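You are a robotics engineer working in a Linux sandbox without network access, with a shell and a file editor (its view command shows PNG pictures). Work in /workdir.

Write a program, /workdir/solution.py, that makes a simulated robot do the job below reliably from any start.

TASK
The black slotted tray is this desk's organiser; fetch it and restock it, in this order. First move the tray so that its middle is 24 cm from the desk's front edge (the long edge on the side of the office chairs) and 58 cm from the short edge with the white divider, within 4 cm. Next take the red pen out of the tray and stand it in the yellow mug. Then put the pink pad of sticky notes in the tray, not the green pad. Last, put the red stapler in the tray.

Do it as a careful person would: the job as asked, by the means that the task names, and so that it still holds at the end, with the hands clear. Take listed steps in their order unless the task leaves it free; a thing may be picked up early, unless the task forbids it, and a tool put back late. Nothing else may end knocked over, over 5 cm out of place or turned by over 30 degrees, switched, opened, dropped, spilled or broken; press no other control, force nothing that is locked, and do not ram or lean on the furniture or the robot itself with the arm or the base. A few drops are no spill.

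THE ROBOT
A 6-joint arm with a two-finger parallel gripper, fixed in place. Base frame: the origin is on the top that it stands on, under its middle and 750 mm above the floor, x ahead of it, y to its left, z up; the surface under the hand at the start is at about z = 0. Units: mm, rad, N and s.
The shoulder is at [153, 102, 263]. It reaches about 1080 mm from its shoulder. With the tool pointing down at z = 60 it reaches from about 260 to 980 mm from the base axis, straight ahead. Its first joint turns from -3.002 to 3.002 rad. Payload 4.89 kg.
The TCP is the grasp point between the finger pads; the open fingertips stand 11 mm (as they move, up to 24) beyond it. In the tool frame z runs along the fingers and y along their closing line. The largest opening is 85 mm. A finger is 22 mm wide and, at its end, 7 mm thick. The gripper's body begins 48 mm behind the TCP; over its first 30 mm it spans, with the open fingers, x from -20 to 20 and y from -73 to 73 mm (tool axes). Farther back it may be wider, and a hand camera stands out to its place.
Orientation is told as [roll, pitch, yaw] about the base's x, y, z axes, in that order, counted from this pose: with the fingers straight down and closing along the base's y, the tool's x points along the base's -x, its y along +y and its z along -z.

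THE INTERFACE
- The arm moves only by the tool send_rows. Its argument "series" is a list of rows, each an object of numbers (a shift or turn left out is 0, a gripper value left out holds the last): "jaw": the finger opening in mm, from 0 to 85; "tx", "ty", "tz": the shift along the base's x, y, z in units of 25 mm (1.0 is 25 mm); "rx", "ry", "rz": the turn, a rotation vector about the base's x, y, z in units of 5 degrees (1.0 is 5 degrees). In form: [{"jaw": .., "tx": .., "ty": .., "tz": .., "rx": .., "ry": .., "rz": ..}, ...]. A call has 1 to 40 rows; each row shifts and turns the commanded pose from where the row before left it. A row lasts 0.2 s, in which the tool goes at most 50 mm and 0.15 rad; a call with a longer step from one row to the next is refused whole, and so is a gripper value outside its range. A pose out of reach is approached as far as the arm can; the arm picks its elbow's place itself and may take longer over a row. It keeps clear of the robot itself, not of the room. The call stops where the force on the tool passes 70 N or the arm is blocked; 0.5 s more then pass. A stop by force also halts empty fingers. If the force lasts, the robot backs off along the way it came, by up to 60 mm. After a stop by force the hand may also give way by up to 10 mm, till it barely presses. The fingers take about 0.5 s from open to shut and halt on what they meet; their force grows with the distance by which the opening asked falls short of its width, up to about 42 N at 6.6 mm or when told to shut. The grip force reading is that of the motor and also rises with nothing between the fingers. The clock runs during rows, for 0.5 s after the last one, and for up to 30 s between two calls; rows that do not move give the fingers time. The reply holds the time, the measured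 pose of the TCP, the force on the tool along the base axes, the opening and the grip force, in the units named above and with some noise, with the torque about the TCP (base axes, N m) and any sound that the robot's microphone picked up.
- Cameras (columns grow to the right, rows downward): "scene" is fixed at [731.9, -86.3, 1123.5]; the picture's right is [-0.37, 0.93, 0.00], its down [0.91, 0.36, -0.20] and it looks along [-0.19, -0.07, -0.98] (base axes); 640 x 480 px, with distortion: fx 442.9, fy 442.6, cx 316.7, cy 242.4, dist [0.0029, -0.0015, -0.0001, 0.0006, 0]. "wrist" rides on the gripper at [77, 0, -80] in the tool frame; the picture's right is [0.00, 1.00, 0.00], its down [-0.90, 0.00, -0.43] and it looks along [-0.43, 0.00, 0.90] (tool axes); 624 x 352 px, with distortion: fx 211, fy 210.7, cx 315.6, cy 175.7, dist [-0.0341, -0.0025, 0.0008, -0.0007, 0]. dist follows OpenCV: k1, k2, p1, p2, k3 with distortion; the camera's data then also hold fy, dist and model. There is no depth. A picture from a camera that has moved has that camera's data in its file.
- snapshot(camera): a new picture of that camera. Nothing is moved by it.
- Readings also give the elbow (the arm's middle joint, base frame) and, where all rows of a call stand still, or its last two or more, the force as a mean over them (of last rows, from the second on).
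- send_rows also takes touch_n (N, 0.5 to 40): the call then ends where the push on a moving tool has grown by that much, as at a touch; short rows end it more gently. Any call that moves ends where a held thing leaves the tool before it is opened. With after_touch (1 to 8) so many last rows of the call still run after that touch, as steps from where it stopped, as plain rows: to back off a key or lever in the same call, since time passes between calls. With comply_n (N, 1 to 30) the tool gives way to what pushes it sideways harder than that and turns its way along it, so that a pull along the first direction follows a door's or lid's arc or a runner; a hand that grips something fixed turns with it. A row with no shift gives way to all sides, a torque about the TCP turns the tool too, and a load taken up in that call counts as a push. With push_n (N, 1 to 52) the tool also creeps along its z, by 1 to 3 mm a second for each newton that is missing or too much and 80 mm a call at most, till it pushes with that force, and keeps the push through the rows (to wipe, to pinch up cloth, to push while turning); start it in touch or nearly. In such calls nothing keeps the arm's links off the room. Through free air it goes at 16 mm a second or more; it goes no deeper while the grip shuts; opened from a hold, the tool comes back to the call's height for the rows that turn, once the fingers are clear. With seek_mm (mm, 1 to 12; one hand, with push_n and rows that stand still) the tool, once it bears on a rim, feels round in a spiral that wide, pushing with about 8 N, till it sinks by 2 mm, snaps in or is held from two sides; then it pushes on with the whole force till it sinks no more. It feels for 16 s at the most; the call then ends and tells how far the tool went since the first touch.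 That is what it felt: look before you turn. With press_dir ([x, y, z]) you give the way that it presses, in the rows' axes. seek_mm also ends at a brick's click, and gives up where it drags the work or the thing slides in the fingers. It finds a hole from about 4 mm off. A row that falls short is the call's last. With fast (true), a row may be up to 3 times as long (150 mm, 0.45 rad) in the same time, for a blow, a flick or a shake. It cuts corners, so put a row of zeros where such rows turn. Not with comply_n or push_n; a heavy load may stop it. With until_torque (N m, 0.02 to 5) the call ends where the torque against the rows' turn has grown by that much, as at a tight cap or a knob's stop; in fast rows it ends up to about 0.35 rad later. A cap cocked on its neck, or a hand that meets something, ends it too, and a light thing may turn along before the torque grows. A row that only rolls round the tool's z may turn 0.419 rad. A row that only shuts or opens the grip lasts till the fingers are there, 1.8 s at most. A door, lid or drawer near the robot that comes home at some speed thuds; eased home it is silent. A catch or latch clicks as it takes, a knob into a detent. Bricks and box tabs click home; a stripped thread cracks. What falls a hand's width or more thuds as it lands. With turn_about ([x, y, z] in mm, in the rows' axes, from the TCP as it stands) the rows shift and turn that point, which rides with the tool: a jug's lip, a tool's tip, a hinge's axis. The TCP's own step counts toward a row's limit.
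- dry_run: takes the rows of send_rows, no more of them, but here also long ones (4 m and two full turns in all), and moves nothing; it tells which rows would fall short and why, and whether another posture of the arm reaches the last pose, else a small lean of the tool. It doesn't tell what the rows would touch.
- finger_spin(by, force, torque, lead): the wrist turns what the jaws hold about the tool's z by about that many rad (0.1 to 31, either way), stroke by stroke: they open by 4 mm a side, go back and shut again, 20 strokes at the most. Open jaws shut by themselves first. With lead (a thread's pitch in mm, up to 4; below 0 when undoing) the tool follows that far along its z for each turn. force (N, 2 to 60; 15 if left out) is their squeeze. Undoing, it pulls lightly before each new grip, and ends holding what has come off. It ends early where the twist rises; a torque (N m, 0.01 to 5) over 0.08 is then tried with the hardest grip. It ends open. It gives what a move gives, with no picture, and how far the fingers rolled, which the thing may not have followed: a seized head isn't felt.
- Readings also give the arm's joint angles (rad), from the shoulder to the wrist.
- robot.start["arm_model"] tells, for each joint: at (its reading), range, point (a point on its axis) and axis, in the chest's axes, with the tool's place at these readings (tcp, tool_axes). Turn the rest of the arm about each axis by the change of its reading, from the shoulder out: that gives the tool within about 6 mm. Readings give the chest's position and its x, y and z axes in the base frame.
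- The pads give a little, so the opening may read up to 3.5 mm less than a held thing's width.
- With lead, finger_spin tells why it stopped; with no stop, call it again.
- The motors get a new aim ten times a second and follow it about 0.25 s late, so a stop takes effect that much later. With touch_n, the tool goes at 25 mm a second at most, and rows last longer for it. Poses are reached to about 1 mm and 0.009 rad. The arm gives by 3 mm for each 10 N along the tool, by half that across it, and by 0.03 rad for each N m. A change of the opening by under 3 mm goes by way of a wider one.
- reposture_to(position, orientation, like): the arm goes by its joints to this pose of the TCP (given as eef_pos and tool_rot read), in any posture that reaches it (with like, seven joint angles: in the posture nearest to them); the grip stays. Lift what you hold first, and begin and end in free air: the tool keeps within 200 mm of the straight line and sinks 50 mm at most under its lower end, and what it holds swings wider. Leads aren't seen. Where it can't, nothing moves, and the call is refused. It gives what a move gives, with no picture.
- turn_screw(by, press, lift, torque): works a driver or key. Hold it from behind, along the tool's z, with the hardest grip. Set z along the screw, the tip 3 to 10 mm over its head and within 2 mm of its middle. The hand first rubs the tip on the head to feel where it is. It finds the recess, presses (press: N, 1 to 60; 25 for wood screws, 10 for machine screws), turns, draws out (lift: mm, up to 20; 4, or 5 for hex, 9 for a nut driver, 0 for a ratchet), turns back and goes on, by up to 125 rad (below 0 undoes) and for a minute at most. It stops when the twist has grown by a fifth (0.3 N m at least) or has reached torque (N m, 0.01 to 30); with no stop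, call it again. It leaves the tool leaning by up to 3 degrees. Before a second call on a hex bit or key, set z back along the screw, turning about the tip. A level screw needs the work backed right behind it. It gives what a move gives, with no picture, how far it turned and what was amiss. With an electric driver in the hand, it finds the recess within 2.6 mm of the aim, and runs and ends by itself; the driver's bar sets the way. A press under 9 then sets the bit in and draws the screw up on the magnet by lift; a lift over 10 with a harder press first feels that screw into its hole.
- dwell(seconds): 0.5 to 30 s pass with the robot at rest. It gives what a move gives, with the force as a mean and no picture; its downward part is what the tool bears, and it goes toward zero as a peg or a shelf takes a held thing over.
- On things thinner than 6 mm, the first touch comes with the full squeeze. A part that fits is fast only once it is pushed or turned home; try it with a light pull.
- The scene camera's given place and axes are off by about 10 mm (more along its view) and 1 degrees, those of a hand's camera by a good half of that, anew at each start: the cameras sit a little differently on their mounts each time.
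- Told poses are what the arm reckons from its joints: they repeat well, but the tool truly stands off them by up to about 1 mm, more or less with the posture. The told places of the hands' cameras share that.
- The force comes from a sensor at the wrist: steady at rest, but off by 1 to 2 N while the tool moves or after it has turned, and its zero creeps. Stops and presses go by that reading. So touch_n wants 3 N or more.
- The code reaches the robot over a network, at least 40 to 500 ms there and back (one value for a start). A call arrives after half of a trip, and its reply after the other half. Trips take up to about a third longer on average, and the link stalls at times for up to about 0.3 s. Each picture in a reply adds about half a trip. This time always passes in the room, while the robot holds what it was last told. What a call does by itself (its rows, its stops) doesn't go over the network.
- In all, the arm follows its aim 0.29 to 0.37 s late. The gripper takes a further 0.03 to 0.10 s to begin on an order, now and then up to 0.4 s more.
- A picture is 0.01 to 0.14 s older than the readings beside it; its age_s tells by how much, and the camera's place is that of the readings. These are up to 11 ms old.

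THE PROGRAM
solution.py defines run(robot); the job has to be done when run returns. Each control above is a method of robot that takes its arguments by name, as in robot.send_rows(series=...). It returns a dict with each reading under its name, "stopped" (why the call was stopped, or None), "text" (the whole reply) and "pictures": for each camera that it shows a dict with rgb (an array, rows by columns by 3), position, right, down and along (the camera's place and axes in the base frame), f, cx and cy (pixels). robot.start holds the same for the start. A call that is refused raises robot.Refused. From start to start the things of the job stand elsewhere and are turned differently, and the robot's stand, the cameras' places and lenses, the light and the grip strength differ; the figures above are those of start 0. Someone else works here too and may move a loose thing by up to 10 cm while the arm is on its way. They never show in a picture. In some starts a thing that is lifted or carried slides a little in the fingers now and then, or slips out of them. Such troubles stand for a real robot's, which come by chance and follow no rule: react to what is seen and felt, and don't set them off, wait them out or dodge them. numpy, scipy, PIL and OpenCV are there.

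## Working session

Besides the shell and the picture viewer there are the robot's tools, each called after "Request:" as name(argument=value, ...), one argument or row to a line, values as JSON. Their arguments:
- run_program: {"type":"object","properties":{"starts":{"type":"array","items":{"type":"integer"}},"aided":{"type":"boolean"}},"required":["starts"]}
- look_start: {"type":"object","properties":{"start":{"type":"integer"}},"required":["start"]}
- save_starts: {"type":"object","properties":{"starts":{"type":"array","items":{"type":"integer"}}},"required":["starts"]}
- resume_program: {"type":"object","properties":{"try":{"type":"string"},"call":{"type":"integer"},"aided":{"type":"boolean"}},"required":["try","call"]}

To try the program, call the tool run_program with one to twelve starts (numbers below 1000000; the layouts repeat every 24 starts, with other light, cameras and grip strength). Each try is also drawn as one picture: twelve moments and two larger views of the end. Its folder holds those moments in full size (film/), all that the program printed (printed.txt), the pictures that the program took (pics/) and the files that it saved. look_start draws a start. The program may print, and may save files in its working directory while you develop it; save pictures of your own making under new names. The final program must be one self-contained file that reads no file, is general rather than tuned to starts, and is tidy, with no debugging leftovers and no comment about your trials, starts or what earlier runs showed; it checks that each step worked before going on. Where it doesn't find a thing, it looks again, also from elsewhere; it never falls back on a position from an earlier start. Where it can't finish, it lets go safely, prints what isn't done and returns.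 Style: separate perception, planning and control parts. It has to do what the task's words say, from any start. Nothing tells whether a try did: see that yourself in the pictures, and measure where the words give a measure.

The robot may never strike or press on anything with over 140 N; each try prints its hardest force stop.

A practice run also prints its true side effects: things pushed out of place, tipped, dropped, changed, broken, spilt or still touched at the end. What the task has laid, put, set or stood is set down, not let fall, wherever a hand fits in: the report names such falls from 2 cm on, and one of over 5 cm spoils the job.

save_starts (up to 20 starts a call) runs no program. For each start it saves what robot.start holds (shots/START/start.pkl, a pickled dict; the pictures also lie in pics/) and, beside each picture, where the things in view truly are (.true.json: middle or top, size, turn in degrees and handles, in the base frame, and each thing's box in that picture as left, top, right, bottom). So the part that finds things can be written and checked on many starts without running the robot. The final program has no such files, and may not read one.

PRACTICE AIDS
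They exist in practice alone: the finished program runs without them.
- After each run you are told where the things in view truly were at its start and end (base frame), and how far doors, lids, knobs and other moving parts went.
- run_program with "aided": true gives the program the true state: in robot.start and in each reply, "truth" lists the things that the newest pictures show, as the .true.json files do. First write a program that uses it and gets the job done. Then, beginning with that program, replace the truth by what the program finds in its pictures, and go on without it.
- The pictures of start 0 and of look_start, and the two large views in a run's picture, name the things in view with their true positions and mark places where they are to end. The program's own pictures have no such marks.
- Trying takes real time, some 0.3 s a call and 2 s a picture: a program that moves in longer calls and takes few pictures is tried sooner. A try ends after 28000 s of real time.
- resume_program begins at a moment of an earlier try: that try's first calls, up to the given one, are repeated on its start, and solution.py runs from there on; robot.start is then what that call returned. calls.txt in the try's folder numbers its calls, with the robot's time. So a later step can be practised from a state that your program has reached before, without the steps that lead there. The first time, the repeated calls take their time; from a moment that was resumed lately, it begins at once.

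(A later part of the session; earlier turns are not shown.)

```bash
                world.notice(view, SHAPES)
                views.append(view)
            if self.calibrate(views[-2:]):
                for view in views:
                    view.remount(arm.mount)
                desk = measure_desk(views)
                if desk:
                    world.desk, world.seen = desk, {}
                    for view in views:
                        world.notice(view, SHAPES)
                    return
        raise Setback("could not measure the desk")

    def rough_front_edge(self):
        for bearing in (None, -50, -10):
            if bearing is not None:
                self.arm.move(tool_pose(to_world(pose(yaw=bearing), (550, 0, 400)), bearing))
            front = find_front_edge([self.arm.look("scene"), self.arm.look()])
            self.arm.white.pop("wrist")
            if front is not None:
                return front
        raise Setback("could not see the desk's front edge")

    def calibrate(self, high_views):
        """Looks at a pad from several sides to learn how the hand camera truly sits."""
        pads = [name for name in ("green pad", "pink pad") if name in self.world.seen]
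        for target in pads:
            place = self.world[target][:3, 3]
            views = list(high_views)
            for heading, ahead, left, height in CALIBRATION_VIEWS:
                tool = (pose(*place[:2], yaw=self.kinematics.bearing(place) + heading)
                        @ tool_pose((ahead, left, height)))
                if np.isfinite(self.planner.strain(tool)):
                    views.append(self.look_from(tool))
            for names in (pads, [target]):
                seen = {name: [(view, found.pose) for view in views
                               if (found := self.world.find(view, name, 0.95)) and found.match > 0.8]
                        for name in names}
                if len(seen[target]) >= 4:
                    mount, error = calibrate({name: pairs for name, pairs in seen.items() if pairs})
                    if error < 1.3:
                        self.arm.mount = mount
                        return True
            high_views = []
        return False

    def look_at(self, name, frame, turn=0):
        """Looks closely at where a thing should be; gives the view and the sighting."""
        tool = self.planner.viewpoint(name, frame, turn)
        if tool is None:
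            return None, None
        view = self.look_from(tool)
        self.world.notice(view, [other for other in BYSTANDERS if other != name])
        return view, self.world.find(view, name)

    def leads(self, name):
        """Places where a thing may be: where it last was, then where wider looks show it."""
        if name in self.world.seen:
            yield self.world[name]
        scene = (self.arm.look("scene") for _ in range(1))
        for view in itertools.chain(scene, self.overviews(0), self.overviews(2)):
            found = self.world.find(view, name)
            if found:
                yield found.pose

    def locate(self, name):
        """Finds a thing and measures its pose from close by; gives that view."""
        for frame in self.leads(name):
            for turn in (0, 0, 60):
                view, found = self.look_at(name, frame, turn)
                if found and apart(found.pose, frame) < 70 and found.visible > 0.75:
                    self.world.seen[name] = found
                    return view
                frame = found.pose if found else frame
        self.world.seen.pop(name, None)
        raise Setback(f"the {name} is nowhere to be seen")

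    # ---- Handling

    def holding(self):
        width = self.load[1].width
        return max(width - 5, 1.0) < self.arm.gap < width + 6

    def plan_grip(self, name):
        """Hovers over a thing, following it if it has moved, and gives the grip for it."""
        world, view = self.world, None
        for _ in range(5):
            grip = self.planner.grip(name, world[name])
            if grip is None:
                raise Setback(f"the hand can't get at the {name}")
            if view and apart(grip.hover, view.tool) < 35:
                return grip
            view = self.look_from(grip.hover)
            world.notice(view, [other for other in BYSTANDERS if other != name])
            found = confirm(view, name, world[name]) if name == "tray" else world.find(view, name)
            if found is None:
                break
            world.seen[name] = found
        raise Setback(f"the {name} is no longer where it was")

    def take(self, name, grip):
        """Sinks round a thing, makes sure that it is still there, and grips it."""
        arm, style, frame = self.arm, GRIP_STYLES[name], self.world[name]
        open_hand = hand_points(grip.opening)
        top = frame[2, 3] + thing_points(name)[:, 2].max()
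        arm.move(at_height(grip.tool, open_hand, TRAY_HEIGHT + 20), jaw=grip.opening)
        if top + 14 < TRAY_HEIGHT:
            arm.move(at_height(grip.tool, open_hand, top + 14), step=20)
        if style.feel:
            rest = at_height(grip.tool, open_hand, frame[2, 3])[2, 3]
            blocked = arm.touch_down(rest, 5) > 5
            arm.rise(grip.tool[2, 3] - rest)
        else:
            blocked = arm.touch_down(grip.tool[2, 3], 0, 5) > 4
        if blocked:
            raise Setback(f"the fingers met something on their way round the {name}")
        if confirm(arm.look(), name, frame) is None:
            raise Setback(f"the {name} is not between the fingers")
        arm.fingers(grip.width + 3, grip.width - 14)
        self.load = name, grip
        if not self.holding():
            raise Setback(f"the fingers closed to {arm.gap:.0f} mm, which isn't the {name}")

    def move_load(self, *waypoints, step=25.0):
        for waypoint in waypoints:
            self.arm.move(waypoint, step=step)
            if not self.holding():
                raise Setback(f"the {self.load[0]} slipped out of the fingers")

    def transfer(self, name, grip, spot):
        """Takes a thing, carries it low to a spot and sets it down there."""
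        arm = self.arm
        way = None if spot is None else self.planner.carry(name, grip, spot)
        if way is None:
            raise Setback(f"there is no free place or way for the {name}")
        self.take(name, grip)
        rest = spot @ np.linalg.inv(grip.held)
        self.move_load(*way, shifted(rest, min(way[-1][2, 3] - rest[2, 3], 25) * UP))
        early = arm.touch_down(rest[2, 3], 4, 6 if name in ("tray", "stapler") else 4)
        if not self.holding():
            raise Setback(f"the {name} slipped out of the fingers")
        arm.fingers(grip.width + 4, grip.opening)
        self.load = None
        self.fallen.discard(name)
        self.world.expect(name, spot)
        arm.move(at_height(arm.tool, self.hand(), TRAY_HEIGHT + 25), step=20)

    # ---- The tray

    def tray_is_placed(self):
        self.locate("tray")
        miss = apart(self.world["tray"], self.planner.tray_mark())
        return miss < PLACE_TOLERANCE - 12 and "tray" not in self.fallen

    def move_tray(self):
        world, planner = self.world, self.planner
        for name in ("mug", "stapler", "pink pad"):
            if name not in world.seen:
                self.locate(name)
        grip = self.plan_grip("tray")
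        spot = planner.tray_spot(grip)
        for name in ("pink pad", "stapler"):
            if spot is None and planner.tray_spot(grip, [name]) is not None:
                self.locate(name)
                grip = self.plan_grip(name)
                return self.transfer(name, grip, planner.spot_aside(name, grip))
        riders = {name: np.linalg.inv(world["tray"]) @ world[name] for name in planner.tray_contents()}
        try:
            self.transfer("tray", grip, spot)
        finally:
            tray = self.arm.tool @ grip.held if self.load else world["tray"]
            for name, place in riders.items():
                world.expect(name, pose(*tray[:2, 3], yaw=yaw_of(tray)) @ place)

    # ---- The pen

    def pen_is_stood(self):
        view = self.locate("mug")
        self.world.pen_in_mug = pen_shows_in_mug(view, self.world["mug"])
        if self.world.pen_in_mug:
            self.world.seen.pop("pen", None)
        return self.world.pen_in_mug

    def stand_pen(self):
        arm, world = self.arm, self.world
        if "pen" not in world.seen:
            world.expect("pen", shifted(world["tray"], TRAY_FLOOR * UP))
        self.locate("pen")
        grip = self.plan_grip("pen")
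        self.take("pen", grip)
        del world.seen["pen"]
        self.move_load(self.planner.raised(arm.tool, self.hand(), MUG_HEIGHT + 25))
        rest = self.aim_pen(grip)
        early = arm.touch_down(rest[2, 3], 6, 3)
        if not self.holding() or early > 15:
            self.move_load(shifted(rest, 120 * UP))
            raise Setback("the pen did not reach the mug's floor")
        arm.fingers(grip.width + 5, grip.opening)
        self.load = None
        world.pen_in_mug = True
        arm.move(shifted(arm.tool @ pose(z=-45), 25 * UP), step=12)

    def aim_pen(self, grip):
        """Brings the held pen over the mug, by how both are seen; gives its resting pose."""
        for _ in range(5):
            rest = self.planner.pen_drop(self.load[1].held, self.world["mug"])
            if rest is None:
                raise Setback("the hand can't get at the mug")
            above = shifted(rest, (MUG_HEIGHT + 15) * UP)
            if np.allclose(above, self.arm.tool, atol=(0.05, 0.05, 0.05, 4)):
                return rest
            self.move_load(*self.planner.travel(self.arm.tool, above, self.hand()))
            view = self.arm.look()
            held = pen_in_hand(view, grip.held)
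            if held is None:
                raise Setback("the pen has shifted too far in the fingers")
            self.load = "pen", grip._replace(held=held)
            self.world.notice(view, ["mug"])
        raise Setback("the pen won't come to rest over the mug")

    # ---- The pad and the stapler

    def is_stocked(self, name):
        self.locate(name)
        inside = in_tray(self.world["tray"], to_world(self.world[name], thing_points(name)), 3)
        return inside.all() and name not in self.fallen

    def stock(self, name):
        grip = self.plan_grip(name)
        self.transfer(name, grip, self.planner.spot_in_tray(name, grip))


def run(robot):
    job = Job(robot)
    try:
        job.run()
    except Setback as setback:
        print(f"Stopping: {setback}.")
    if job.world.desk:
        job.let_go()
    left = [step for step in job.steps if step not in job.done]
    print("Not done: " + "; ".join(left) + "." if left else "The job is done.")
E
cat > src/z_dev.py <<'E'


# ---- dev hooks
import pickle, sys, time, traceback
_log = open("log.txt", "w"); _rec = []
def L(*a): print(*a, file=_log, flush=True)
def P(T): return None if T is None else f"({T[0,3]:.1f},{T[1,3]:.1f},{T[2,3]:.1f} y{yaw_of(T):.1f})"
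def TP(T): return None if T is None else f"({T[0,3]:.0f},{T[1,3]:.0f},{T[2,3]:.1f} {Rotation.from_matrix((T@TOOL_DOWN)[:3,:3]).as_euler('xyz',degrees=True).round().tolist()})"
def _wrap(cls, name, show):
    f = getattr(cls, name)
    def g(self, *a, **k):
        t = time.process_time(); r = f(self, *a, **k); L(name, show(self, a, k, r), f"[{time.process_time()-t:.1f}s]"); return r
    setattr(cls, name, g)
_wrap(Arm, "send", lambda s,a,k,r: f"n={len(a[0])} {k} t={s.reading['time']} {TP(s.tool)} gap={s.gap} g={s.reading['grip_force']} F={s.reading['ft_force']} {(r or '')[:90]} {[(x,y) for x,y in s.reading.items() if x not in _known]}")
_wrap(Planner, "grip", lambda s,a,k,r: f"{a[0]} {P(a[1])} -> {r and (TP(r.tool), r.opening)}")
_wrap(Planner, "tray_spot", lambda s,a,k,r: f"{P(r)} mark {P(s.tray_mark())}")
_wrap(Planner, "spot_in_tray", lambda s,a,k,r: P(r))
_wrap(Planner, "carry", lambda s,a,k,r: r and [TP(x) for x in r])
_wrap(Planner, "pen_drop", lambda s,a,k,r: f"held {TP(a[0])} mug {P(a[1])} {TP(r)}")
_wrap(Job, "locate", lambda s,a,k,r: f"{a[0]} {P(s.world[a[0]])} {np.round(s.world.seen[a[0]][1:],2)}")
_wrap(Job, "survey", lambda s,a,k,r: f"desk {P(s.world.desk.frame)} {s.world.desk.depth} mount {P(s.arm.mount)} {[(n,P(x.pose)) for n,x in s.world.seen.items()]}")
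_confirm = confirm
def confirm(view, name, frame):
    s = judge(view, SHAPES[name], fit(view, SHAPES[name], frame, (10, 4))); L("confirm", name, f"m={s.match:.2f} d={apart(s.pose, frame):.1f}"); return _confirm(view, name, frame)
_cal = calibrate
def calibrate(s):
    r = _cal(s); L("calibrate", {k: len(v) for k, v in s.items()}, r[1]); return r
class _Proxy:
    def __init__(s, r): s.r = r; s.job = None
    def __getattr__(s, n): return getattr(s.r, n)
    def snapshot(s, camera):
        r = s.r.snapshot(camera=camera); j = _job[0]; f = sys._getframe(2); st = []
        while f: st.append(f.f_code.co_name + (":" + f.f_locals["name"] if isinstance(f.f_locals.get("name"), str) else "")); f = f.f_back
        p = dict(r["pictures"][camera]); p["rgb"] = cv2.imencode(".png", p["rgb"])[1]
        _rec.append(dict(cam=camera, pic=p, tool=j.arm.tool, gap=j.arm.gap, mount=j.arm.mount, white=j.arm.white.get(camera), truth=r.get("truth"), by=st[:5],
                         desk=j.world.desk and tuple(j.world.desk), seen={n: x.pose for n, x in j.world.seen.items()}, held=j.load and j.load[1].held))
        L("snap", len(_rec) - 1, camera, st[:3], [(t["name"][:7], t["centre"], t.get("yaw"), t.get("tilt")) for t in (r.get("truth") or []) if "centre" in t and "tilt" in t])
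        return r
_job = []; _init = Job.__init__
def _i(s, r): _job.append(s); _init(s, r)
Job.__init__ = _i
_run = run
def print(*a, **k):
    import builtins
    builtins.print(*a, **k)
    if "file" not in k: builtins.print("PRINT", *a, file=_log)
def run(robot):
    global _known
    _known = set(robot.start) | {"joints allow a turn about the tool's z of"}
    try: _run(_Proxy(robot))
    finally: pickle.dump(_rec, open("rec.pkl", "wb")); _log.close()
E
cat > build.sh <<'E'
cd /workdir; cat src/[a-e]_*.py > solution.py; [ "$1" = final ] || cat src/z_dev.py $2 >> solution.py; python3 -c "import ast;ast.parse(open('solution.py').read())"
E
sh build.sh; cat > o.py <<'E'
import pickle,glob
exec(''.join(open(f).read() for f in sorted(glob.glob('src/[a-e]_*.py'))))
K=Kinematics(pickle.load(open('shots/0/start.pkl','rb'))); print(vars(K))
for f in sorted(glob.glob('runs/006_start24/snap*.pkl'))[5:10]:
    l=pickle.load(open(f,'rb'))['last']; r=K.solve(tool_pose(l['eef_pos'],*np.degrees(l['tool_rot'])[::-1]))
    print(r and r[0].round(1),np.degrees(l['joint angles']).round(1))
E
python3 o.py
```

```text
{'pivot': array([ 60. ,   0.3, 263. ]), 'upper': np.float64(425.04048920891006), 'fore': np.float64(391.9544012899435), 'offset': np.float64(133.99595000000005), 'wrist': np.float64(99.97269000000006), 'hand': np.float64(242.06474), 'limits': array([[-166.00001556,  166.00001556],
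       [ -90.99984018,  108.00007092],
       [  13.00019566,  162.00000153],
       [ -62.00015434,  269.00006543],
       [-166.00001556,  166.00001556],
       [-171.00021824,  171.00021824]])}
[-55.7  -9.4 141.3 132.   90.  -10.8] [-55.8  -9.4   0.  141.3 132.   90.  -10.9]
[-15.5  31.   93.3  59.5  63.   12.2] [-15.5  31.    0.   93.3  59.5  63.   12.2]
[-15.5  31.   93.3  59.5  63.   12.2] [-15.5  31.    0.   93.3  59.5  63.   12.2]
[-15.4  41.1  96.8  72.7  62.8  12.1] [-15.4  41.    0.   96.8  72.8  62.8  12.2]
[-15.4  41.1  96.7  72.7  62.8  12.1] [-15.4  41.    0.   96.8  72.8  62.8  12.2]
```

Request:
run_program(
  starts=[0],
  aided=true,
)

```text
start 0: the program ran to its end; ended at 202 s after 84 calls; force stops 0; side effects: none; picture: runs/009_start0/film.png
truly, at the start (base frame, mm): letter tray middle [759.0, -174.0, 33.0], turned 45.0 degrees; spare desk top [548.0, -258.0, 0.0], turned -45.0 degrees; pen middle [759.0, -174.0, 9.0], turned -45.0 degrees; mug middle [520.0, 109.0, 48.0], turned -52.0 degrees; sticky notes middle [611.0, -417.0, 5.0], turned 175.0 degrees; letter tray top [759.0, -174.0, 4.0], turned 45.0 degrees; stapler middle [719.0, -594.0, 16.0], turned -145.0 degrees; sticky notes middle [540.0, -493.0, 5.0], turned -45.0 degrees
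truly, at the end (base frame, mm): letter tray middle [759.0, -174.0, 33.0], turned 45.0 degrees; spare desk top [548.0, -258.0, 0.0], turned -45.0 degrees; pen middle [759.0, -174.0, 9.0], turned -45.0 degrees; mug middle [520.0, 109.0, 48.0], turned -52.0 degrees; sticky notes middle [611.0, -417.0, 5.0], turned 175.0 degrees; letter tray top [759.0, -174.0, 4.0], turned 45.0 degrees; stapler middle [719.0, -594.0, 16.0], turned -145.0 degrees; cable flap middle [1028.0, -127.0, 27.0], turned to 37.0 degrees (shut 0.0, open 88.0)
truly, parts that move: stapler arm turns from 0 (shut) to 9 (open) degrees: -0 at the start, -0 to -0 on the way, -0 at the end; cable flap turns from 0 (shut) to 88 (open) degrees: 37 at the start, 37 to 37 on the way, 37 at the end
Trying to move the tray to its place: the tray is not between the fingers.
Trying to move the tray to its place: the tray is not between the fingers.
Trying to move the tray to its place: the tray is not between the fingers.
Trying to move the tray to its place: the tray is not between the fingers.
Trying to move the tray to its place: the tray is not between the fingers.
Trying to move the tray to its place: the tray is not between the fingers.
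Stopping: could not move the tray to its place.
Not done: move the tray to its place; stand the red pen in the mug; put the pink pad in the tray; put the stapler in the tray.
```

```bash
cd /workdir && ls && wc -l src/* && cat src/a_head.py src/b_perception.py
```

```text
build.sh
dev.py
exp
grid.py
mont.py
o.py
pics
ptest.py
runs
shots
solution.py
src
start0
tmp
tr.py
viz.py
  181 src/a_head.py
  541 src/b_perception.py
  363 src/c_planning.py
   86 src/d_control.py
  355 src/e_job.py
   51 src/z_dev.py
 1577 total
"""Fetch the desk's black tray and restock it.

The tray is carried to its measured place, the red pen goes from it into the yellow
mug, then the pink pad and the red stapler are set into it.

Parts: geometry, things, perception, planning, control, job.
Lengths are in mm and angles in degrees; a pose is a 4 x 4 matrix in the base frame.
"""
import itertools
from collections import namedtuple
from functools import lru_cache

import cv2
import numpy as np
from scipy import ndimage
from scipy.optimize import least_squares
from scipy.spatial.transform import Rotation

FROM_FRONT_EDGE = 240.0
FROM_DIVIDER_EDGE = 580.0
PLACE_TOLERANCE = 40.0


# ======================================================================================
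# Geometry
# ======================================================================================

UP = np.array([0.0, 0.0, 1.0])
TOOL_DOWN = np.diag([-1.0, 1.0, -1.0, 1.0])


def pose(x=0.0, y=0.0, z=0.0, yaw=0.0, pitch=0.0, roll=0.0):
    frame = np.eye(4)
    frame[:3, :3] = Rotation.from_euler("xyz", [roll, pitch, yaw], degrees=True).as_matrix()
    frame[:3, 3] = x, y, z
    return frame


def tool_pose(place, yaw=0.0, pitch=0.0, roll=0.0, point=(0.0, 0.0, 0.0)):
    """The pose of a tool, turned from straight down, that has its `point` at `place`."""
    return pose(*place, yaw, pitch, roll) @ TOOL_DOWN @ pose(*-np.asarray(point, float))


def shifted(frame, by):
    moved = frame.copy()
    moved[:3, 3] += by
    return moved


def to_world(frame, points):
    return np.asarray(points, float) @ frame[:3, :3].T + frame[:3, 3]


def to_local(frame, points):
    return (np.asarray(points, float) - frame[:3, 3]) @ frame[:3, :3]


def yaw_of(frame):
    return np.degrees(np.arctan2(frame[1, 0], frame[0, 0]))


def wrapped(angle):
    return (angle + 180.0) % 360.0 - 180.0


def apart(first, second):
    """The level distance between two poses."""
    return float(np.linalg.norm(first[:2, 3] - second[:2, 3]))


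def corners(box):
    """The corners of a box, which is given as its x, y and z ranges."""
    return np.array(list(itertools.product(*box)), float)


def surface_points(boxes, spacing):
    clouds = []
    for box in boxes:
        ticks = [np.linspace(a, b, int(np.ceil(abs(b - a) / spacing)) + 1) for a, b in box]
        grid = np.stack(np.meshgrid(*ticks, indexing="ij"), -1)
        shell = np.ones(grid.shape[:3], bool)
        shell[1:-1, 1:-1, 1:-1] = False
        clouds.append(grid[shell])
    return np.concatenate(clouds)


# ======================================================================================
# Things: the shapes of the hand and of what is on the desk
# ======================================================================================

# A thing's frame has its origin under its middle and x along its length. `outline` holds
# the convex parts that show in `colour`; `boxes` enclose all of it.
Shape = namedtuple("Shape", "colour outline boxes")

TRAY_HALF_LENGTH, TRAY_HALF_WIDTH, TRAY_HEIGHT, TRAY_FLOOR = 172.5, 127.5, 65.0, 4.0
TRAY_WALL, TRAY_DRAFT = 3.0, 3.0
PAD_SIDE, PAD_HEIGHT = 76.0, 10.0
PEN_LENGTH, PEN_RADIUS = 142.0, 5.0
PEN_BARREL = (-62.5, 19.5)
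MUG_RADIUS, MUG_HEIGHT, MUG_FLOOR = 41.0, 95.0, 5.0
STAPLER_WIDTH = 38.0
CAMERA_IN_TOOL = (77.0, 0.0, -80.0)
CAMERA_TILT = 25.5


def tray_shape():
    """x points to the open end."""
    a, b, h = TRAY_HALF_LENGTH, TRAY_HALF_WIDTH, TRAY_HEIGHT
    foot = np.array([1 - 3.5 / a, 1 - 3.5 / b, 0.0])
    rim = np.array([(a, b - 26, h), (a, b, h), (-a, b, h), (-a, -b, h), (a, -b, h), (a, 26 - b, h)])
    walls = [np.array([p, q, p * foot, q * foot]) for p, q in zip(rim, rim[1:])]
    floor = corners([(3.5 - a, a - 3.5), (3.5 - b, b - 3.5), (0, 8)])
    boxes = [[(-a, 6 - a), (-b, b), (0, h)], [(a - 8, a), (-b, b), (0, 12)]]
    for side in (-1, 1):
        boxes.append([(-a, a), sorted((side * b, side * (b - 6))), (0, h)])
        boxes.append([(a - 7, a), sorted((side * b, side * (b - 30))), (0, h)])
    return Shape("black", walls + [floor], boxes)


def pad_shape(colour):
    box = [(-PAD_SIDE / 2, PAD_SIDE / 2)] * 2 + [(0, PAD_HEIGHT)]
    return Shape(colour, [corners(box)], [box])


def pen_shape(colour, ends):
    """x points to the tip; the colour shows between `ends`."""
    turn = np.linspace(0, 2 * np.pi, 12, endpoint=False)
    barrel = [(x, PEN_RADIUS * np.cos(t), PEN_RADIUS * (1 + np.sin(t)))
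              for x in ends for t in turn]
    box = [(-PEN_LENGTH / 2, PEN_LENGTH / 2), (-PEN_RADIUS, PEN_RADIUS), (0, 2 * PEN_RADIUS)]
    return Shape(colour, [np.array(barrel)], [box])


def mug_shape():
    """The origin is under the cup's axis, and x points to the handle."""
    turn = np.linspace(0, 2 * np.pi, 28, endpoint=False)
    cup = [(radius * np.cos(t), radius * np.sin(t), z)
           for radius, z in ((MUG_RADIUS - 3, 2.0), (MUG_RADIUS, MUG_HEIGHT)) for t in turn]
    boxes = [[(-a, a), (-b, b), (0, MUG_HEIGHT)] for a, b in ((41, 17), (32, 32), (17, 41))]
    return Shape("yellow", [np.array(cup)], boxes + [[(39, 77), (-8, 8), (15, 86)]])


def stapler_shape():
    """x points from the hinge to the mouth; only the cap is red."""
    sections = [(-72, 12, 22, 34), (-60, 17, 20, 41), (-25, 18, 27, 50), (20, 18, 35, 58),
                (55, 18, 41, 61), (68, 14, 44, 57)]
    cap = [(x, side * width, z) for x, half, low, high in sections for side in (-1, 1)
           for width, z in ((half, low), (half, high - 7), (half - 7, high))]
    steps = [(-75, -50, 45), (-50, -25, 50), (-25, 0, 55), (0, 25, 59), (25, 75, 62)]
    half = STAPLER_WIDTH / 2
    return Shape("red", [np.array(cap)], [[(a, b), (-half, half), (0, h)] for a, b, h in steps])


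SHAPES = {"tray": tray_shape(), "pink pad": pad_shape("pink"), "green pad": pad_shape("green"),
          "mug": mug_shape(), "stapler": stapler_shape(), "pen": pen_shape("red", PEN_BARREL),
          "black pen": pen_shape("black", (-64, 62))}


def fingertip(gap):
    """How far the fingertips stand beyond the TCP at this opening."""
    return float(np.interp(gap, [10, 25, 40, 60, 76, 85], [24.4, 24.1, 22.7, 19.2, 14.7, 11.1]))


def finger_boxes(gap):
    """The two fingers with their links, in the tool frame."""
    tip, half = fingertip(gap), gap / 2
    knee = min(half + 31, 73)
    one = [[(-11, 11), (half, half + 7), (tip - 7, tip)],
           [(-11, 11), (half, half + 13), (tip - 38, tip - 7)],
           [(-14, 14), (half, half + 22), (tip - 46, tip - 38)],
           [(-19, 19), (half * 0.6, knee), (tip - 58, tip - 46)],
           [(-20, 20), (half * 0.3, (knee + 73) / 2), (-60, tip - 58)]]
    return one + [[x, (-y[1], -y[0]), z] for x, y, z in one]


ROBOT_STAND = [(-190, 113), (-212, 132), (0, 38)]
HAND_BODY = [[(-20, 20), (-42, 42), (-60, -48)],
             [(-20, 20), (-73, 73), (-100, -60)],
             [(-38, 38), (-38, 38), (-210, -100)],
             [(-57, -30), (-18, 18), (-124, -79)],
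             [(38, 100), (-18, 18), (-124, -79)]]


# ======================================================================================
# Perception
# ======================================================================================

Sighting = namedtuple("Sighting", "pose match visible distance")
Edges = namedtuple("Edges", "view points normals pixels")

# Origin at the corner of the front edge and the divider's edge; x runs along the front
# edge and y towards the back.
Desk = namedtuple("Desk", "frame depth")


class View:
    """A picture freed of lens distortion, with its camera and its colour maps.

    Colours are taken relative to `white`, the colour of the desk top in this camera.
    """

    def __init__(self, picture, white=None, tool=None, gap=85.0, mount=np.eye(4)):
        rgb = np.asarray(picture["rgb"], np.float32)
        height, width = rgb.shape[:2]
        lens = np.array([[picture["f"], 0, picture["cx"]],
                         [0, picture.get("fy", picture["f"]), picture["cy"]], [0, 0, 1.0]])
        border = np.array([0, 0] if tool is None else [40, 12])
        self.lens = lens.copy()
        self.lens[:2, 2] += border
        size = tuple(int(n) for n in (width, height) + 2 * border)
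        u, v = cv2.initUndistortRectifyMap(lens, np.array(picture.get("dist", np.zeros(5)), float),
                                           None, self.lens, size, cv2.CV_32FC1)
        self.framed = (u > 1) & (u < width - 2) & (v > 1) & (v < height - 2)
        self.told = np.eye(4)
        self.told[:3] = np.array([picture[k] for k in ("right", "down", "along", "position")]).T
        self.tool, self.gap = tool, gap
        self.remount(mount)
        rgb = cv2.GaussianBlur(cv2.remap(rgb, u, v, cv2.INTER_LINEAR), (0, 0), 0.6)
        self.white = desk_colour(rgb[self.valid]) if white is None else white
        self.rgb = rgb / self.white.astype(np.float32)
        r, g, b = cv2.split(self.rgb)
        self.light = (r + g + b) / 3
        self.redness = (r - g) / (r + g + 0.1)
        self.yellowness = (g - b) / (g + b + 0.1)

    def remount(self, mount):
        """Corrects the camera's told pose, and marks what the fingers hide."""
        self.camera = self.told @ mount
        self.valid = self.framed
        if self.tool is not None:
            boxes = finger_boxes(self.gap) + [HAND_BODY[0], [(-20, 20), (-73, 73), (-75, -58)]]
            hidden = self.draw([corners(box) for box in boxes], self.tool)
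            self.valid = self.framed & ~grown(hidden, 4)

    def project(self, points, camera=None):
        local = to_local(self.camera if camera is None else camera, points)
        flat = local[..., :2] / np.maximum(local[..., 2:], 5.0)
        return flat * np.diag(self.lens)[:2] + self.lens[:2, 2]

    def rays(self, pixels):
        flat = (np.asarray(pixels, float) - self.lens[:2, 2]) / np.diag(self.lens)[:2]
        return flat @ self.camera[:3, :2].T + self.camera[:3, 2]

    def on_level(self, pixels, z):
        """Where the rays of these pixels cross the height z."""
        rays, eye = self.rays(pixels), self.camera[:3, 3]
        return eye + rays * (z - eye[2]) / np.minimum(rays[..., 2:], -1e-3)

    def draw(self, parts, frame):
        """The silhouette of convex parts at a pose."""
        canvas = np.zeros(self.framed.shape, np.uint8)
        for part in parts:
            points = to_world(frame, part)
            if to_local(self.camera, points)[:, 2].max() > 5:
                hull = cv2.convexHull(np.round(self.project(points) * 8).astype(np.int32))
                cv2.fillConvexPoly(canvas, hull, 1, shift=3)
        return canvas > 0

    def strength(self, colour):
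        """A map that is about 1 on this colour and about 0 on the desk."""
        if colour == "black":
            return np.clip(1.5 - 1.6 * self.light, 0, 1)
        source, full = {"pink": (self.redness - self.yellowness, 0.24),
                        "green": (self.yellowness - self.redness, 0.24),
                        "red": (self.redness, 0.36),
                        "yellow": (self.yellowness, 0.5)}[colour]
        return np.clip(source / full, -0.2, 1.2)

    def mask(self, colour):
        light, red, yellow = self.light, self.redness, self.yellowness
        if colour == "black":
            found = light < 0.5
        elif colour == "pink":
            found = (red > 0.07) & (red < 0.27) & (yellow < -0.045) & (light > 0.4)
        elif colour == "green":
            found = (red < -0.06) & (yellow > 0.04) & (light > 0.35)
        elif colour == "red":
            found = (red > 0.16) & (red + 1.3 * np.minimum(yellow, 0) > 0.12) & (yellow < 0.25)
        else:
            found = (yellow > 0.3) & (red > -0.02) & (red < 0.22) & (light > 0.15)
        return found & self.valid


def desk_colour(pixels):
    """The commonest colour among the bright, greyish pixels."""
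    pixels = pixels[::5]
    total = pixels.sum(1)
    bright = pixels[(total > 0.65 * np.percentile(total, 95)) & (pixels.min(1) > 0.22 * total)]
    tint = np.log(bright[:, [0, 2]] / bright[:, [1]])
    votes, reds, blues = np.histogram2d(*tint.T, bins=60, range=[(-0.6, 0.6)] * 2)
    i, j = np.unravel_index(ndimage.gaussian_filter(votes, 1).argmax(), votes.shape)
    near = np.linalg.norm(tint - (reds[i] + 0.01, blues[j] + 0.01), axis=1) < 0.06
    return np.median(bright[near], axis=0)


def grown(mask, pixels):
    return cv2.dilate(mask.astype(np.uint8), np.ones((2 * pixels + 1,) * 2, np.uint8)) > 0


def sample(image, pixels):
    """Values of a map at a two-dimensional array of pixel places; 0 outside it."""
    pixels = np.clip(pixels, -1e4, 1e4).astype(np.float32)
    return cv2.remap(image.astype(np.float32), pixels[..., 0], pixels[..., 1], cv2.INTER_LINEAR)


def level_grid(frame, xs, ys, z=0.0):
    x, y = np.meshgrid(xs, ys)
    return to_world(frame, np.stack([x, y, np.full(x.shape, z)], -1))


def blobs(mask, least):
    """The pixel places of each patch of a mask, the largest first; small gaps are bridged."""
    labels = cv2.connectedComponents(grown(mask, 2).astype(np.uint8))[1] * mask
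    sizes = np.bincount(labels.ravel())[1:]
    return [np.argwhere(labels == k + 1)[:, ::-1]
            for k in np.argsort(-sizes)[:12] if sizes[k] >= least]


def enclosing_rectangle(points):
    """Pose, length and width of the smallest level rectangle round some points."""
    centre, (a, b), angle = cv2.minAreaRect(points[:, :2].astype(np.float32))
    return pose(*centre, yaw=angle if a >= b else angle + 90), max(a, b), min(a, b)


def on_desk(desk, points, inset=0.0):
    """Which points lie over the desk top, off the robot's stand and near enough to matter."""
    local = to_local(desk.frame, points)
    flat, (low, high) = np.asarray(points)[..., :2], np.transpose(ROBOT_STAND[:2])
    return ((local[..., 0] > inset) & (local[..., 1] > inset) & (local[..., 1] < desk.depth - inset)
            & ((flat < low) | (flat > high)).any(-1) & (np.linalg.norm(flat, axis=-1) < 1300))


# ---- Fitting outlines -----------------------------------------------------------------

def find_edges(view, shape, frame, reach):
    """Pairs points of the shape's outline with the colour edges within `reach` pixels."""
    points, normals = [], []
    for part in shape.outline:
        flat = view.project(to_world(frame, part))
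        hull = cv2.convexHull(flat.astype(np.float32), returnPoints=False).ravel()
        for i, j in zip(hull, np.roll(hull, -1)):
            side = flat[j] - flat[i]
            length = np.linalg.norm(side)
            if length > 0.5:
                count = int(np.clip(length / 3, 1, 40))
                share = (np.arange(count)[:, None] + 0.5) / count
                normal = np.array([side[1], -side[0]]) / length
                normal *= np.copysign(1, normal @ (flat[i] - flat.mean(0)))
< truncated lines 373-430 >
...se agrees with the picture, and how much of it shows."""
    drawn = coloured_part(view, shape, frame)
    shown = drawn & view.valid
    probes = view.project(to_world(frame, np.concatenate(shape.outline)))
    framed = sample(view.framed, probes[None]).mean()
    found = view.mask(shape.colour) & grown(drawn, 3 + int(0.1 * np.sqrt(drawn.sum())))
    match = (shown & found).sum() / max((shown | found).sum(), 1)
    return Sighting(frame, match, framed * shown.sum() / max(drawn.sum(), 1),
                    np.linalg.norm(frame[:3, 3] - view.camera[:3, 3]))


def calibrate(sightings):
    """The error of the hand camera's mount, from pads that were seen from several sides.

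    `sightings` maps a pad's name to its (view, pose) pairs. Gives the correction and the
    error that is left, in pixels.
    """
    frames = {name: seen[-1][1] for name, seen in sightings.items()}
    spread = np.array([6, 6, 6, 0.7, 0.7, 0.7, 0.5])

    def frame_of(name, values):
        k = 7 + 3 * list(frames).index(name)
        return slid(frames[name], values[k:k + 3])

    def errors(values):
        mount = pose(*values[:6])
        return np.concatenate([edge_errors(edges, frame_of(name, values), edges.view.told @ mount)
                               - values[6] for name, edges in pairs] + [values[:7] / spread])

    def squared_up(frame, like):
        return frame @ pose(yaw=90 * round(wrapped(yaw_of(like) - yaw_of(frame)) / 90))

    values = np.zeros(7 + 3 * len(frames))
    pairs = [(name, find_edges(view, SHAPES[name], squared_up(frame, frames[name]), 4))
             for name, seen in sightings.items() for view, frame in seen]
    values = least_squares(errors, values, loss="soft_l1").x
    values = least_squares(errors, values, loss="cauchy", f_scale=0.7).x
    return pose(*values[:6]), float(np.percentile(np.abs(errors(values)), 85))


# ---- Finding things -------------------------------------------------------------------

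def blob_guesses(view, desk, colour, z, lengths, widths):
    """Poses of the patches of a colour that have about the right size."""
    for pixels in blobs(view.mask(colour), 14):
        frame, length, width = enclosing_rectangle(view.on_level(pixels, z))
        if (lengths[0] < length < lengths[1] and widths[0] < width < widths[1]
                and on_desk(desk, frame[:3, 3], -40)):
            yield frame


def pad_guesses(view, desk, shape):
    return list(blob_guesses(view, desk, shape.colour, PAD_HEIGHT, (50, 125), (35, 105)))


def stapler_guesses(view, desk, shape):
    return [frame @ pose(yaw=turn) for turn in (0, 180)
            for frame in blob_guesses(view, desk, shape.colour, 42, (80, 210), (22, 90))]


def pen_guesses(view, desk, shape):
    return [frame @ pose(x=-np.mean(PEN_BARREL))
            for frame in blob_guesses(view, desk, shape.colour, 8, (45, 115), (2, 22))]


def black_pen_guesses(view, desk, shape):
    return list(blob_guesses(view, desk, shape.colour, 5, (95, 165), (3, 25)))


def mug_guesses(view, desk, shape):
    """Slides the cup's outer wall over each large yellow patch until it covers the most."""
    yellow, guesses = view.mask(shape.colour), []
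    evidence = np.pad((2.0 * yellow - 1) * view.valid, 40).astype(np.float32)
    for pixels in blobs(yellow, 40)[:2]:
        place = view.on_level(pixels.mean(0), 30.0)
        for _ in range(4 * int(on_desk(desk, place))):
            wall = coloured_part(view, shape, pose(*place[:2]))
            x, y, w, h = cv2.boundingRect(wall.astype(np.uint8))
            if wall.any():
                score = cv2.matchTemplate(evidence[y:y + h + 80, x:x + w + 80],
                                          wall[y:y + h, x:x + w].astype(np.float32), cv2.TM_CCORR)
                middle = view.project((place[0], place[1], MUG_HEIGHT * 0.7))
                place = view.on_level(middle + cv2.minMaxLoc(score)[3] - 40, MUG_HEIGHT * 0.7)
        if on_desk(desk, place):
            guesses.append(pose(*place[:2]))
    return guesses


def tray_guesses(view, desk, shape):
    """Where a dark rectangle of the tray's size shows with bright desk round it."""
    grid = level_grid(desk.frame, np.arange(0, 1400, 6.0), np.arange(0, desk.depth, 6.0), 35.0)
    pixels = view.project(grid)
    dark = sample(np.where(view.light < 0.6, 1.0, -1.0) * view.valid, pixels) * on_desk(desk, grid)
    y, x = 6.0 * np.mgrid[-45:46, -45:46]
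    best = (0.3, None)
    for yaw in range(0, 180, 6):
        c, s = np.cos(np.radians(yaw)), np.sin(np.radians(yaw))
        beyond = np.maximum(np.abs(x * c + y * s) - TRAY_HALF_LENGTH,
                            np.abs(y * c - x * s) - TRAY_HALF_WIDTH)
        inner, rim, outer = beyond < 0, (beyond < 5) & (beyond > -25), (beyond > 15) & (beyond < 45)
        kernel = (inner / inner.sum() + rim / rim.sum() - outer / outer.sum()) / 3
        score = cv2.filter2D(dark, -1, kernel.astype(np.float32), borderType=cv2.BORDER_CONSTANT)
        at = np.unravel_index(score.argmax(), score.shape)
        if score[at] > best[0]:
            best = (score[at], pose(*grid[at][:2], yaw=yaw_of(desk.frame) + yaw))
    return [] if best[1] is None else [best[1], best[1] @ pose(yaw=180)]


GUESSES = {"tray": tray_guesses, "pink pad": pad_guesses, "green pad": pad_guesses,
           "mug": mug_guesses, "stapler": stapler_guesses, "pen": pen_guesses,
           "black pen": black_pen_guesses}


def turned_to_handle(view, mug):
    """The mug's pose, turned so that x points to its handle."""
    yellow = view.mask("yellow")
    evidence = np.where(yellow, 1.0, -0.6) * (view.valid & ~grown(view.draw(SHAPES["mug"].outline, mug), 1))
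    arc = np.radians(np.linspace(-80, 80, 17))
    handle = np.array([(40 + 32 * np.cos(t), y, 53 + 28 * np.sin(t)) for t in arc for y in (-4, 0, 4)])
    turns = [mug @ pose(yaw=yaw) for yaw in range(0, 360, 4)]
    score = sample(evidence, np.array([view.project(to_world(t, handle)) for t in turns])).sum(1)
    return turns[int(ndimage.gaussian_filter1d(score, 1.5, mode="wrap").argmax())]


def turned_to_tip(view, pen):
    """The pen's pose, turned end for end if its grip and tip show at the other end."""
    def evidence(frame):
        along = np.arange(PEN_BARREL[1] + 14, PEN_LENGTH / 2 - 2, 1.0)
        strip = level_grid(frame, along, np.arange(-9, 9.1, 1.5), PEN_RADIUS)
        light = np.log(sample(view.light, view.project(strip)) + 0.05)
        seen = sample(view.valid, view.project(strip)).min(0) > 0.99
        ridge = np.abs(light[3:-3] - (light[0] + light[-1]) / 2).mean(0)
        ridge -= np.abs(light[0] - light[-1]) / 2
        return ridge[seen].mean() if seen.sum() > 8 else 0.06

    other = pen @ pose(x=sum(PEN_BARREL), yaw=180)
    return max((pen, other), key=evidence)


def in_tray(tray, place, inset=0.0):
    x, y, _ = np.moveaxis(to_local(tray, place), -1, 0)
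    return (np.abs(x) < TRAY_HALF_LENGTH - inset) & (np.abs(y) < TRAY_HALF_WIDTH - inset)


def find(view, desk, name, tray=None, visible=0.5):
    """The best sighting of a thing that rests on the desk or in the tray, or None."""
    shape, sightings = SHAPES[name], []
    for guess in GUESSES[name](view, desk, shape):
        if tray is not None and name != "tray" and in_tray(tray, guess[:3, 3]):
            guess = shifted(guess, TRAY_FLOOR * UP)
        sightings.append(judge(view, shape, fit(view, shape, guess)))
    least = 0.45 if name in ("pen", "black pen", "mug") else 0.6
    best = max((s for s in sightings if s.match > least and s.visible > visible),
               key=lambda s: s.match, default=None)
    if best and name == "mug":
        best = best._replace(pose=turned_to_handle(view, best.pose))
    if best and name == "pen":
        best = best._replace(pose=turned_to_tip(view, best.pose))
    return best


def confirm(view, name, frame):
    """The refined sighting of a thing close by, or None if it isn't where it was."""
    seen = judge(view, SHAPES[name], fit(view, SHAPES[name], frame, (10, 4)))
    return seen if seen.match > 0.6 and apart(seen.pose, frame) < 9 else None


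def pen_shows_in_mug(view, mug):
    red = view.mask("red") & mug_mouth(view, mug)
    pixel = np.linalg.norm(to_world(mug, MUG_HEIGHT * UP) - view.camera[:3, 3]) / view.lens[0, 0]
    return red.sum() * pixel ** 2 > 80


def pen_in_hand(view, held):
    """The pen's pose in the tool frame, from where its barrel's ends show, or None.

    Between the fingers it can only slide lengthwise and pivot about the grip.
    """
    along = np.arange(-130, 130, 0.5)
    strip = view.project(level_grid(view.tool @ held, along, np.arange(-6, 6.1, 1.0), PEN_RADIUS))
    red = (sample(view.redness, strip) > 0.2).sum(0) >= 3
    runs, count = ndimage.label(ndimage.binary_closing(red, np.ones(21)))
    if count == 0:
        return None
    run = np.flatnonzero(runs == np.bincount(runs)[1:].argmax() + 1)
    ends = strip[len(strip) // 2, run[[0, -1]]]
    grip = pose(0, 0, fingertip(2 * PEN_RADIUS) - PEN_RADIUS)

    def slipped(change):
        return grip @ pose(pitch=change[1]) @ np.linalg.inv(grip) @ held @ pose(x=change[0])

    def errors(change):
        barrel = to_world(view.tool @ slipped(change), [(x, 0, PEN_RADIUS) for x in PEN_BARREL])
        return np.r_[(view.project(barrel) - ends)[:, 1], change * (0.1, 0.2)]

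    result = least_squares(errors, np.zeros(2))
    return slipped(result.x) if np.abs(result.x).max() < 35 else None


# ---- Measuring the desk ---------------------------------------------------------------

def floor_edge_points(view):
    """Level points where the bright top ends above the dark floor, with inward normals."""
    ticks = np.arange(-1300, 1300, 4.0)
    grid = level_grid(np.eye(4), ticks, ticks)
    pixels = view.project(grid)
    light, valid = sample(view.light, pixels), sample(view.valid, pixels) > 0.99
    valid &= np.linalg.norm(grid - view.camera[:3, 3], axis=-1) < 4.2 * view.lens[0, 0]
    smooth = cv2.GaussianBlur(light, (0, 0), 1.5)
    edge = cv2.Canny(np.clip(smooth * 200, 0, 255).astype(np.uint8), 40, 80, L2gradient=True)
    at = np.argwhere((edge > 0) & ~grown(~valid, 4))
    if len(at) == 0:
        return np.zeros((0, 2)), np.zeros((0, 2))
    slope = np.stack([cv2.Sobel(smooth, -1, 1 - k, k)[tuple(at.T)] for k in (0, 1)], -1)
    normals = slope / np.linalg.norm(slope, axis=1, keepdims=True)
    across = at[:, None, ::-1] + np.array([5, -5, -15, -25])[:, None] * normals[:, None]
    values = sample(np.where(valid, light, 0.0), across)
    keep = (values[:, 0] > 0.5) & (values[:, 1:].max(1) < 0.48 * values[:, 0])
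    return grid[tuple(at[keep].T)][:, :2], normals[keep]


def find_front_edge(views):
    """A frame on the desk's front edge, abreast of the robot's base, or None.

    The front edge is the longest straight drop to the floor that passes by the robot.
    """
    points, normals = (np.concatenate(x) for x in zip(*map(floor_edge_points, views)))
    best = np.zeros(len(points), bool)
    for angle in np.radians(np.arange(0, 360, 1.0)):
        inward = np.array([np.cos(angle), np.sin(angle)])
        offsets = points @ inward
        facing = (normals @ inward > 0.97) & (offsets < 100) & (offsets > -450)
        if facing.sum() > best.sum():
            votes, bins = np.histogram(offsets[facing], np.arange(-460, 110, 4.0))
            middle = bins[ndimage.uniform_filter1d(votes * 4, 4).argmax()]
            best = max(best, facing & (np.abs(offsets - middle) < 10), key=np.sum)
    if best.sum() < 70:
        return None
    dx, dy, x, y = cv2.fitLine(points[best].astype(np.float32), cv2.DIST_HUBER, 0, 0.01, 0.001).ravel()
    inward = np.array([-dy, dx], float)
    inward *= np.sign(inward @ normals[best].mean(0))
    return pose(*inward * (inward @ (x, y)), yaw=np.degrees(np.arctan2(inward[1], inward[0])) - 90)


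def step_profile(view, grid):
    """For each column of a level grid, how sharply the brightness steps there."""
    pixels = view.project(grid)
    blue = np.log(sample(view.rgb[..., 2] + view.light, pixels) + 0.1)
    valid = ndimage.minimum_filter1d(sample(view.valid, pixels), 25, axis=1) > 0.99
    fine, broad = (ndimage.gaussian_filter1d(blue, width, axis=1, order=1) for width in (2, 8))
    steps = np.ma.median(np.ma.array(fine - broad, mask=~valid), axis=0).filled(0.0)
    return np.abs(steps) * (valid.mean(0) > 0.3)


def find_step(views, frame, xs, ys):
    """The x of the sharpest straight step along y on which the views agree, or None."""
    profiles = np.array([step_profile(view, level_grid(frame, xs, ys)) for view in views])
    agreed = np.sort(ndimage.maximum_filter1d(profiles, 11, axis=1), axis=0)[-2]
    total = profiles.sum(0) * agreed
    best = int(total.argmax())
    return xs[best] if agreed[best] > 0.003 else None


def measure_desk(views):
    """The desk's frame and depth from views that show its edges, or None."""
    front = find_front_edge(views)
    if front is None:
        return None
    side = find_step(views, front, np.arange(-450, 0, 1.0), np.arange(380, 800, 6.0))
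    depth = find_step(views, front @ pose(yaw=90), np.arange(600, 1200, 1.0), np.arange(-1000, -300, 8.0))
    if side is None or depth is None:
        return None
    return Desk(front @ pose(x=side), depth)


class World:
    """What is known of the desk and of the things on it."""

    def __init__(self, desk):
        self.desk = desk
        self.seen = {}
        self.pen_in_mug = False

    def __getitem__(self, name):
        return self.seen[name].pose

    def get(self, name):
        return self[name] if name in self.seen else None

    def expect(self, name, frame):
        """Notes where a thing should be, until it is seen again."""
        self.seen[name] = Sighting(frame, 0.0, 0.0, np.inf)

    def find(self, view, name, visible=0.5):
        return find(view, self.desk, name, self.get("tray"), visible)

    def notice(self, view, names):
        """Takes in those things that show clearly, if they are nearer than before or moved."""
        for name in names:
            new, old = self.find(view, name, 0.85), self.seen.get(name)
            if new and (old is None or new.distance < old.distance or new.match > 0.7
                        and apart(new.pose, old.pose) > 5 + 0.04 * new.distance):
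                self.seen[name] = new

    def room(self):
        """The divider, the partition behind the desk and the robot's stand."""
        frame, depth = self.desk
        return [(frame, [(-60, 0), (100, depth), (0, 300)]),
                (frame, [(-500, 2000), (depth, depth + 100), (0, 900)]), (np.eye(4), ROBOT_STAND)]

    def obstacles(self, *without):
        """The room and the things, as (pose, box) pairs."""
        found = [(seen.pose, box) for name, seen in self.seen.items() if name not in without
                 for box in SHAPES[name].boxes]
        if self.pen_in_mug and "mug" in self.seen:
            found.append((self["mug"], [(-60, 60), (-60, 60), (MUG_HEIGHT, 150)]))
        return found + self.room()
```

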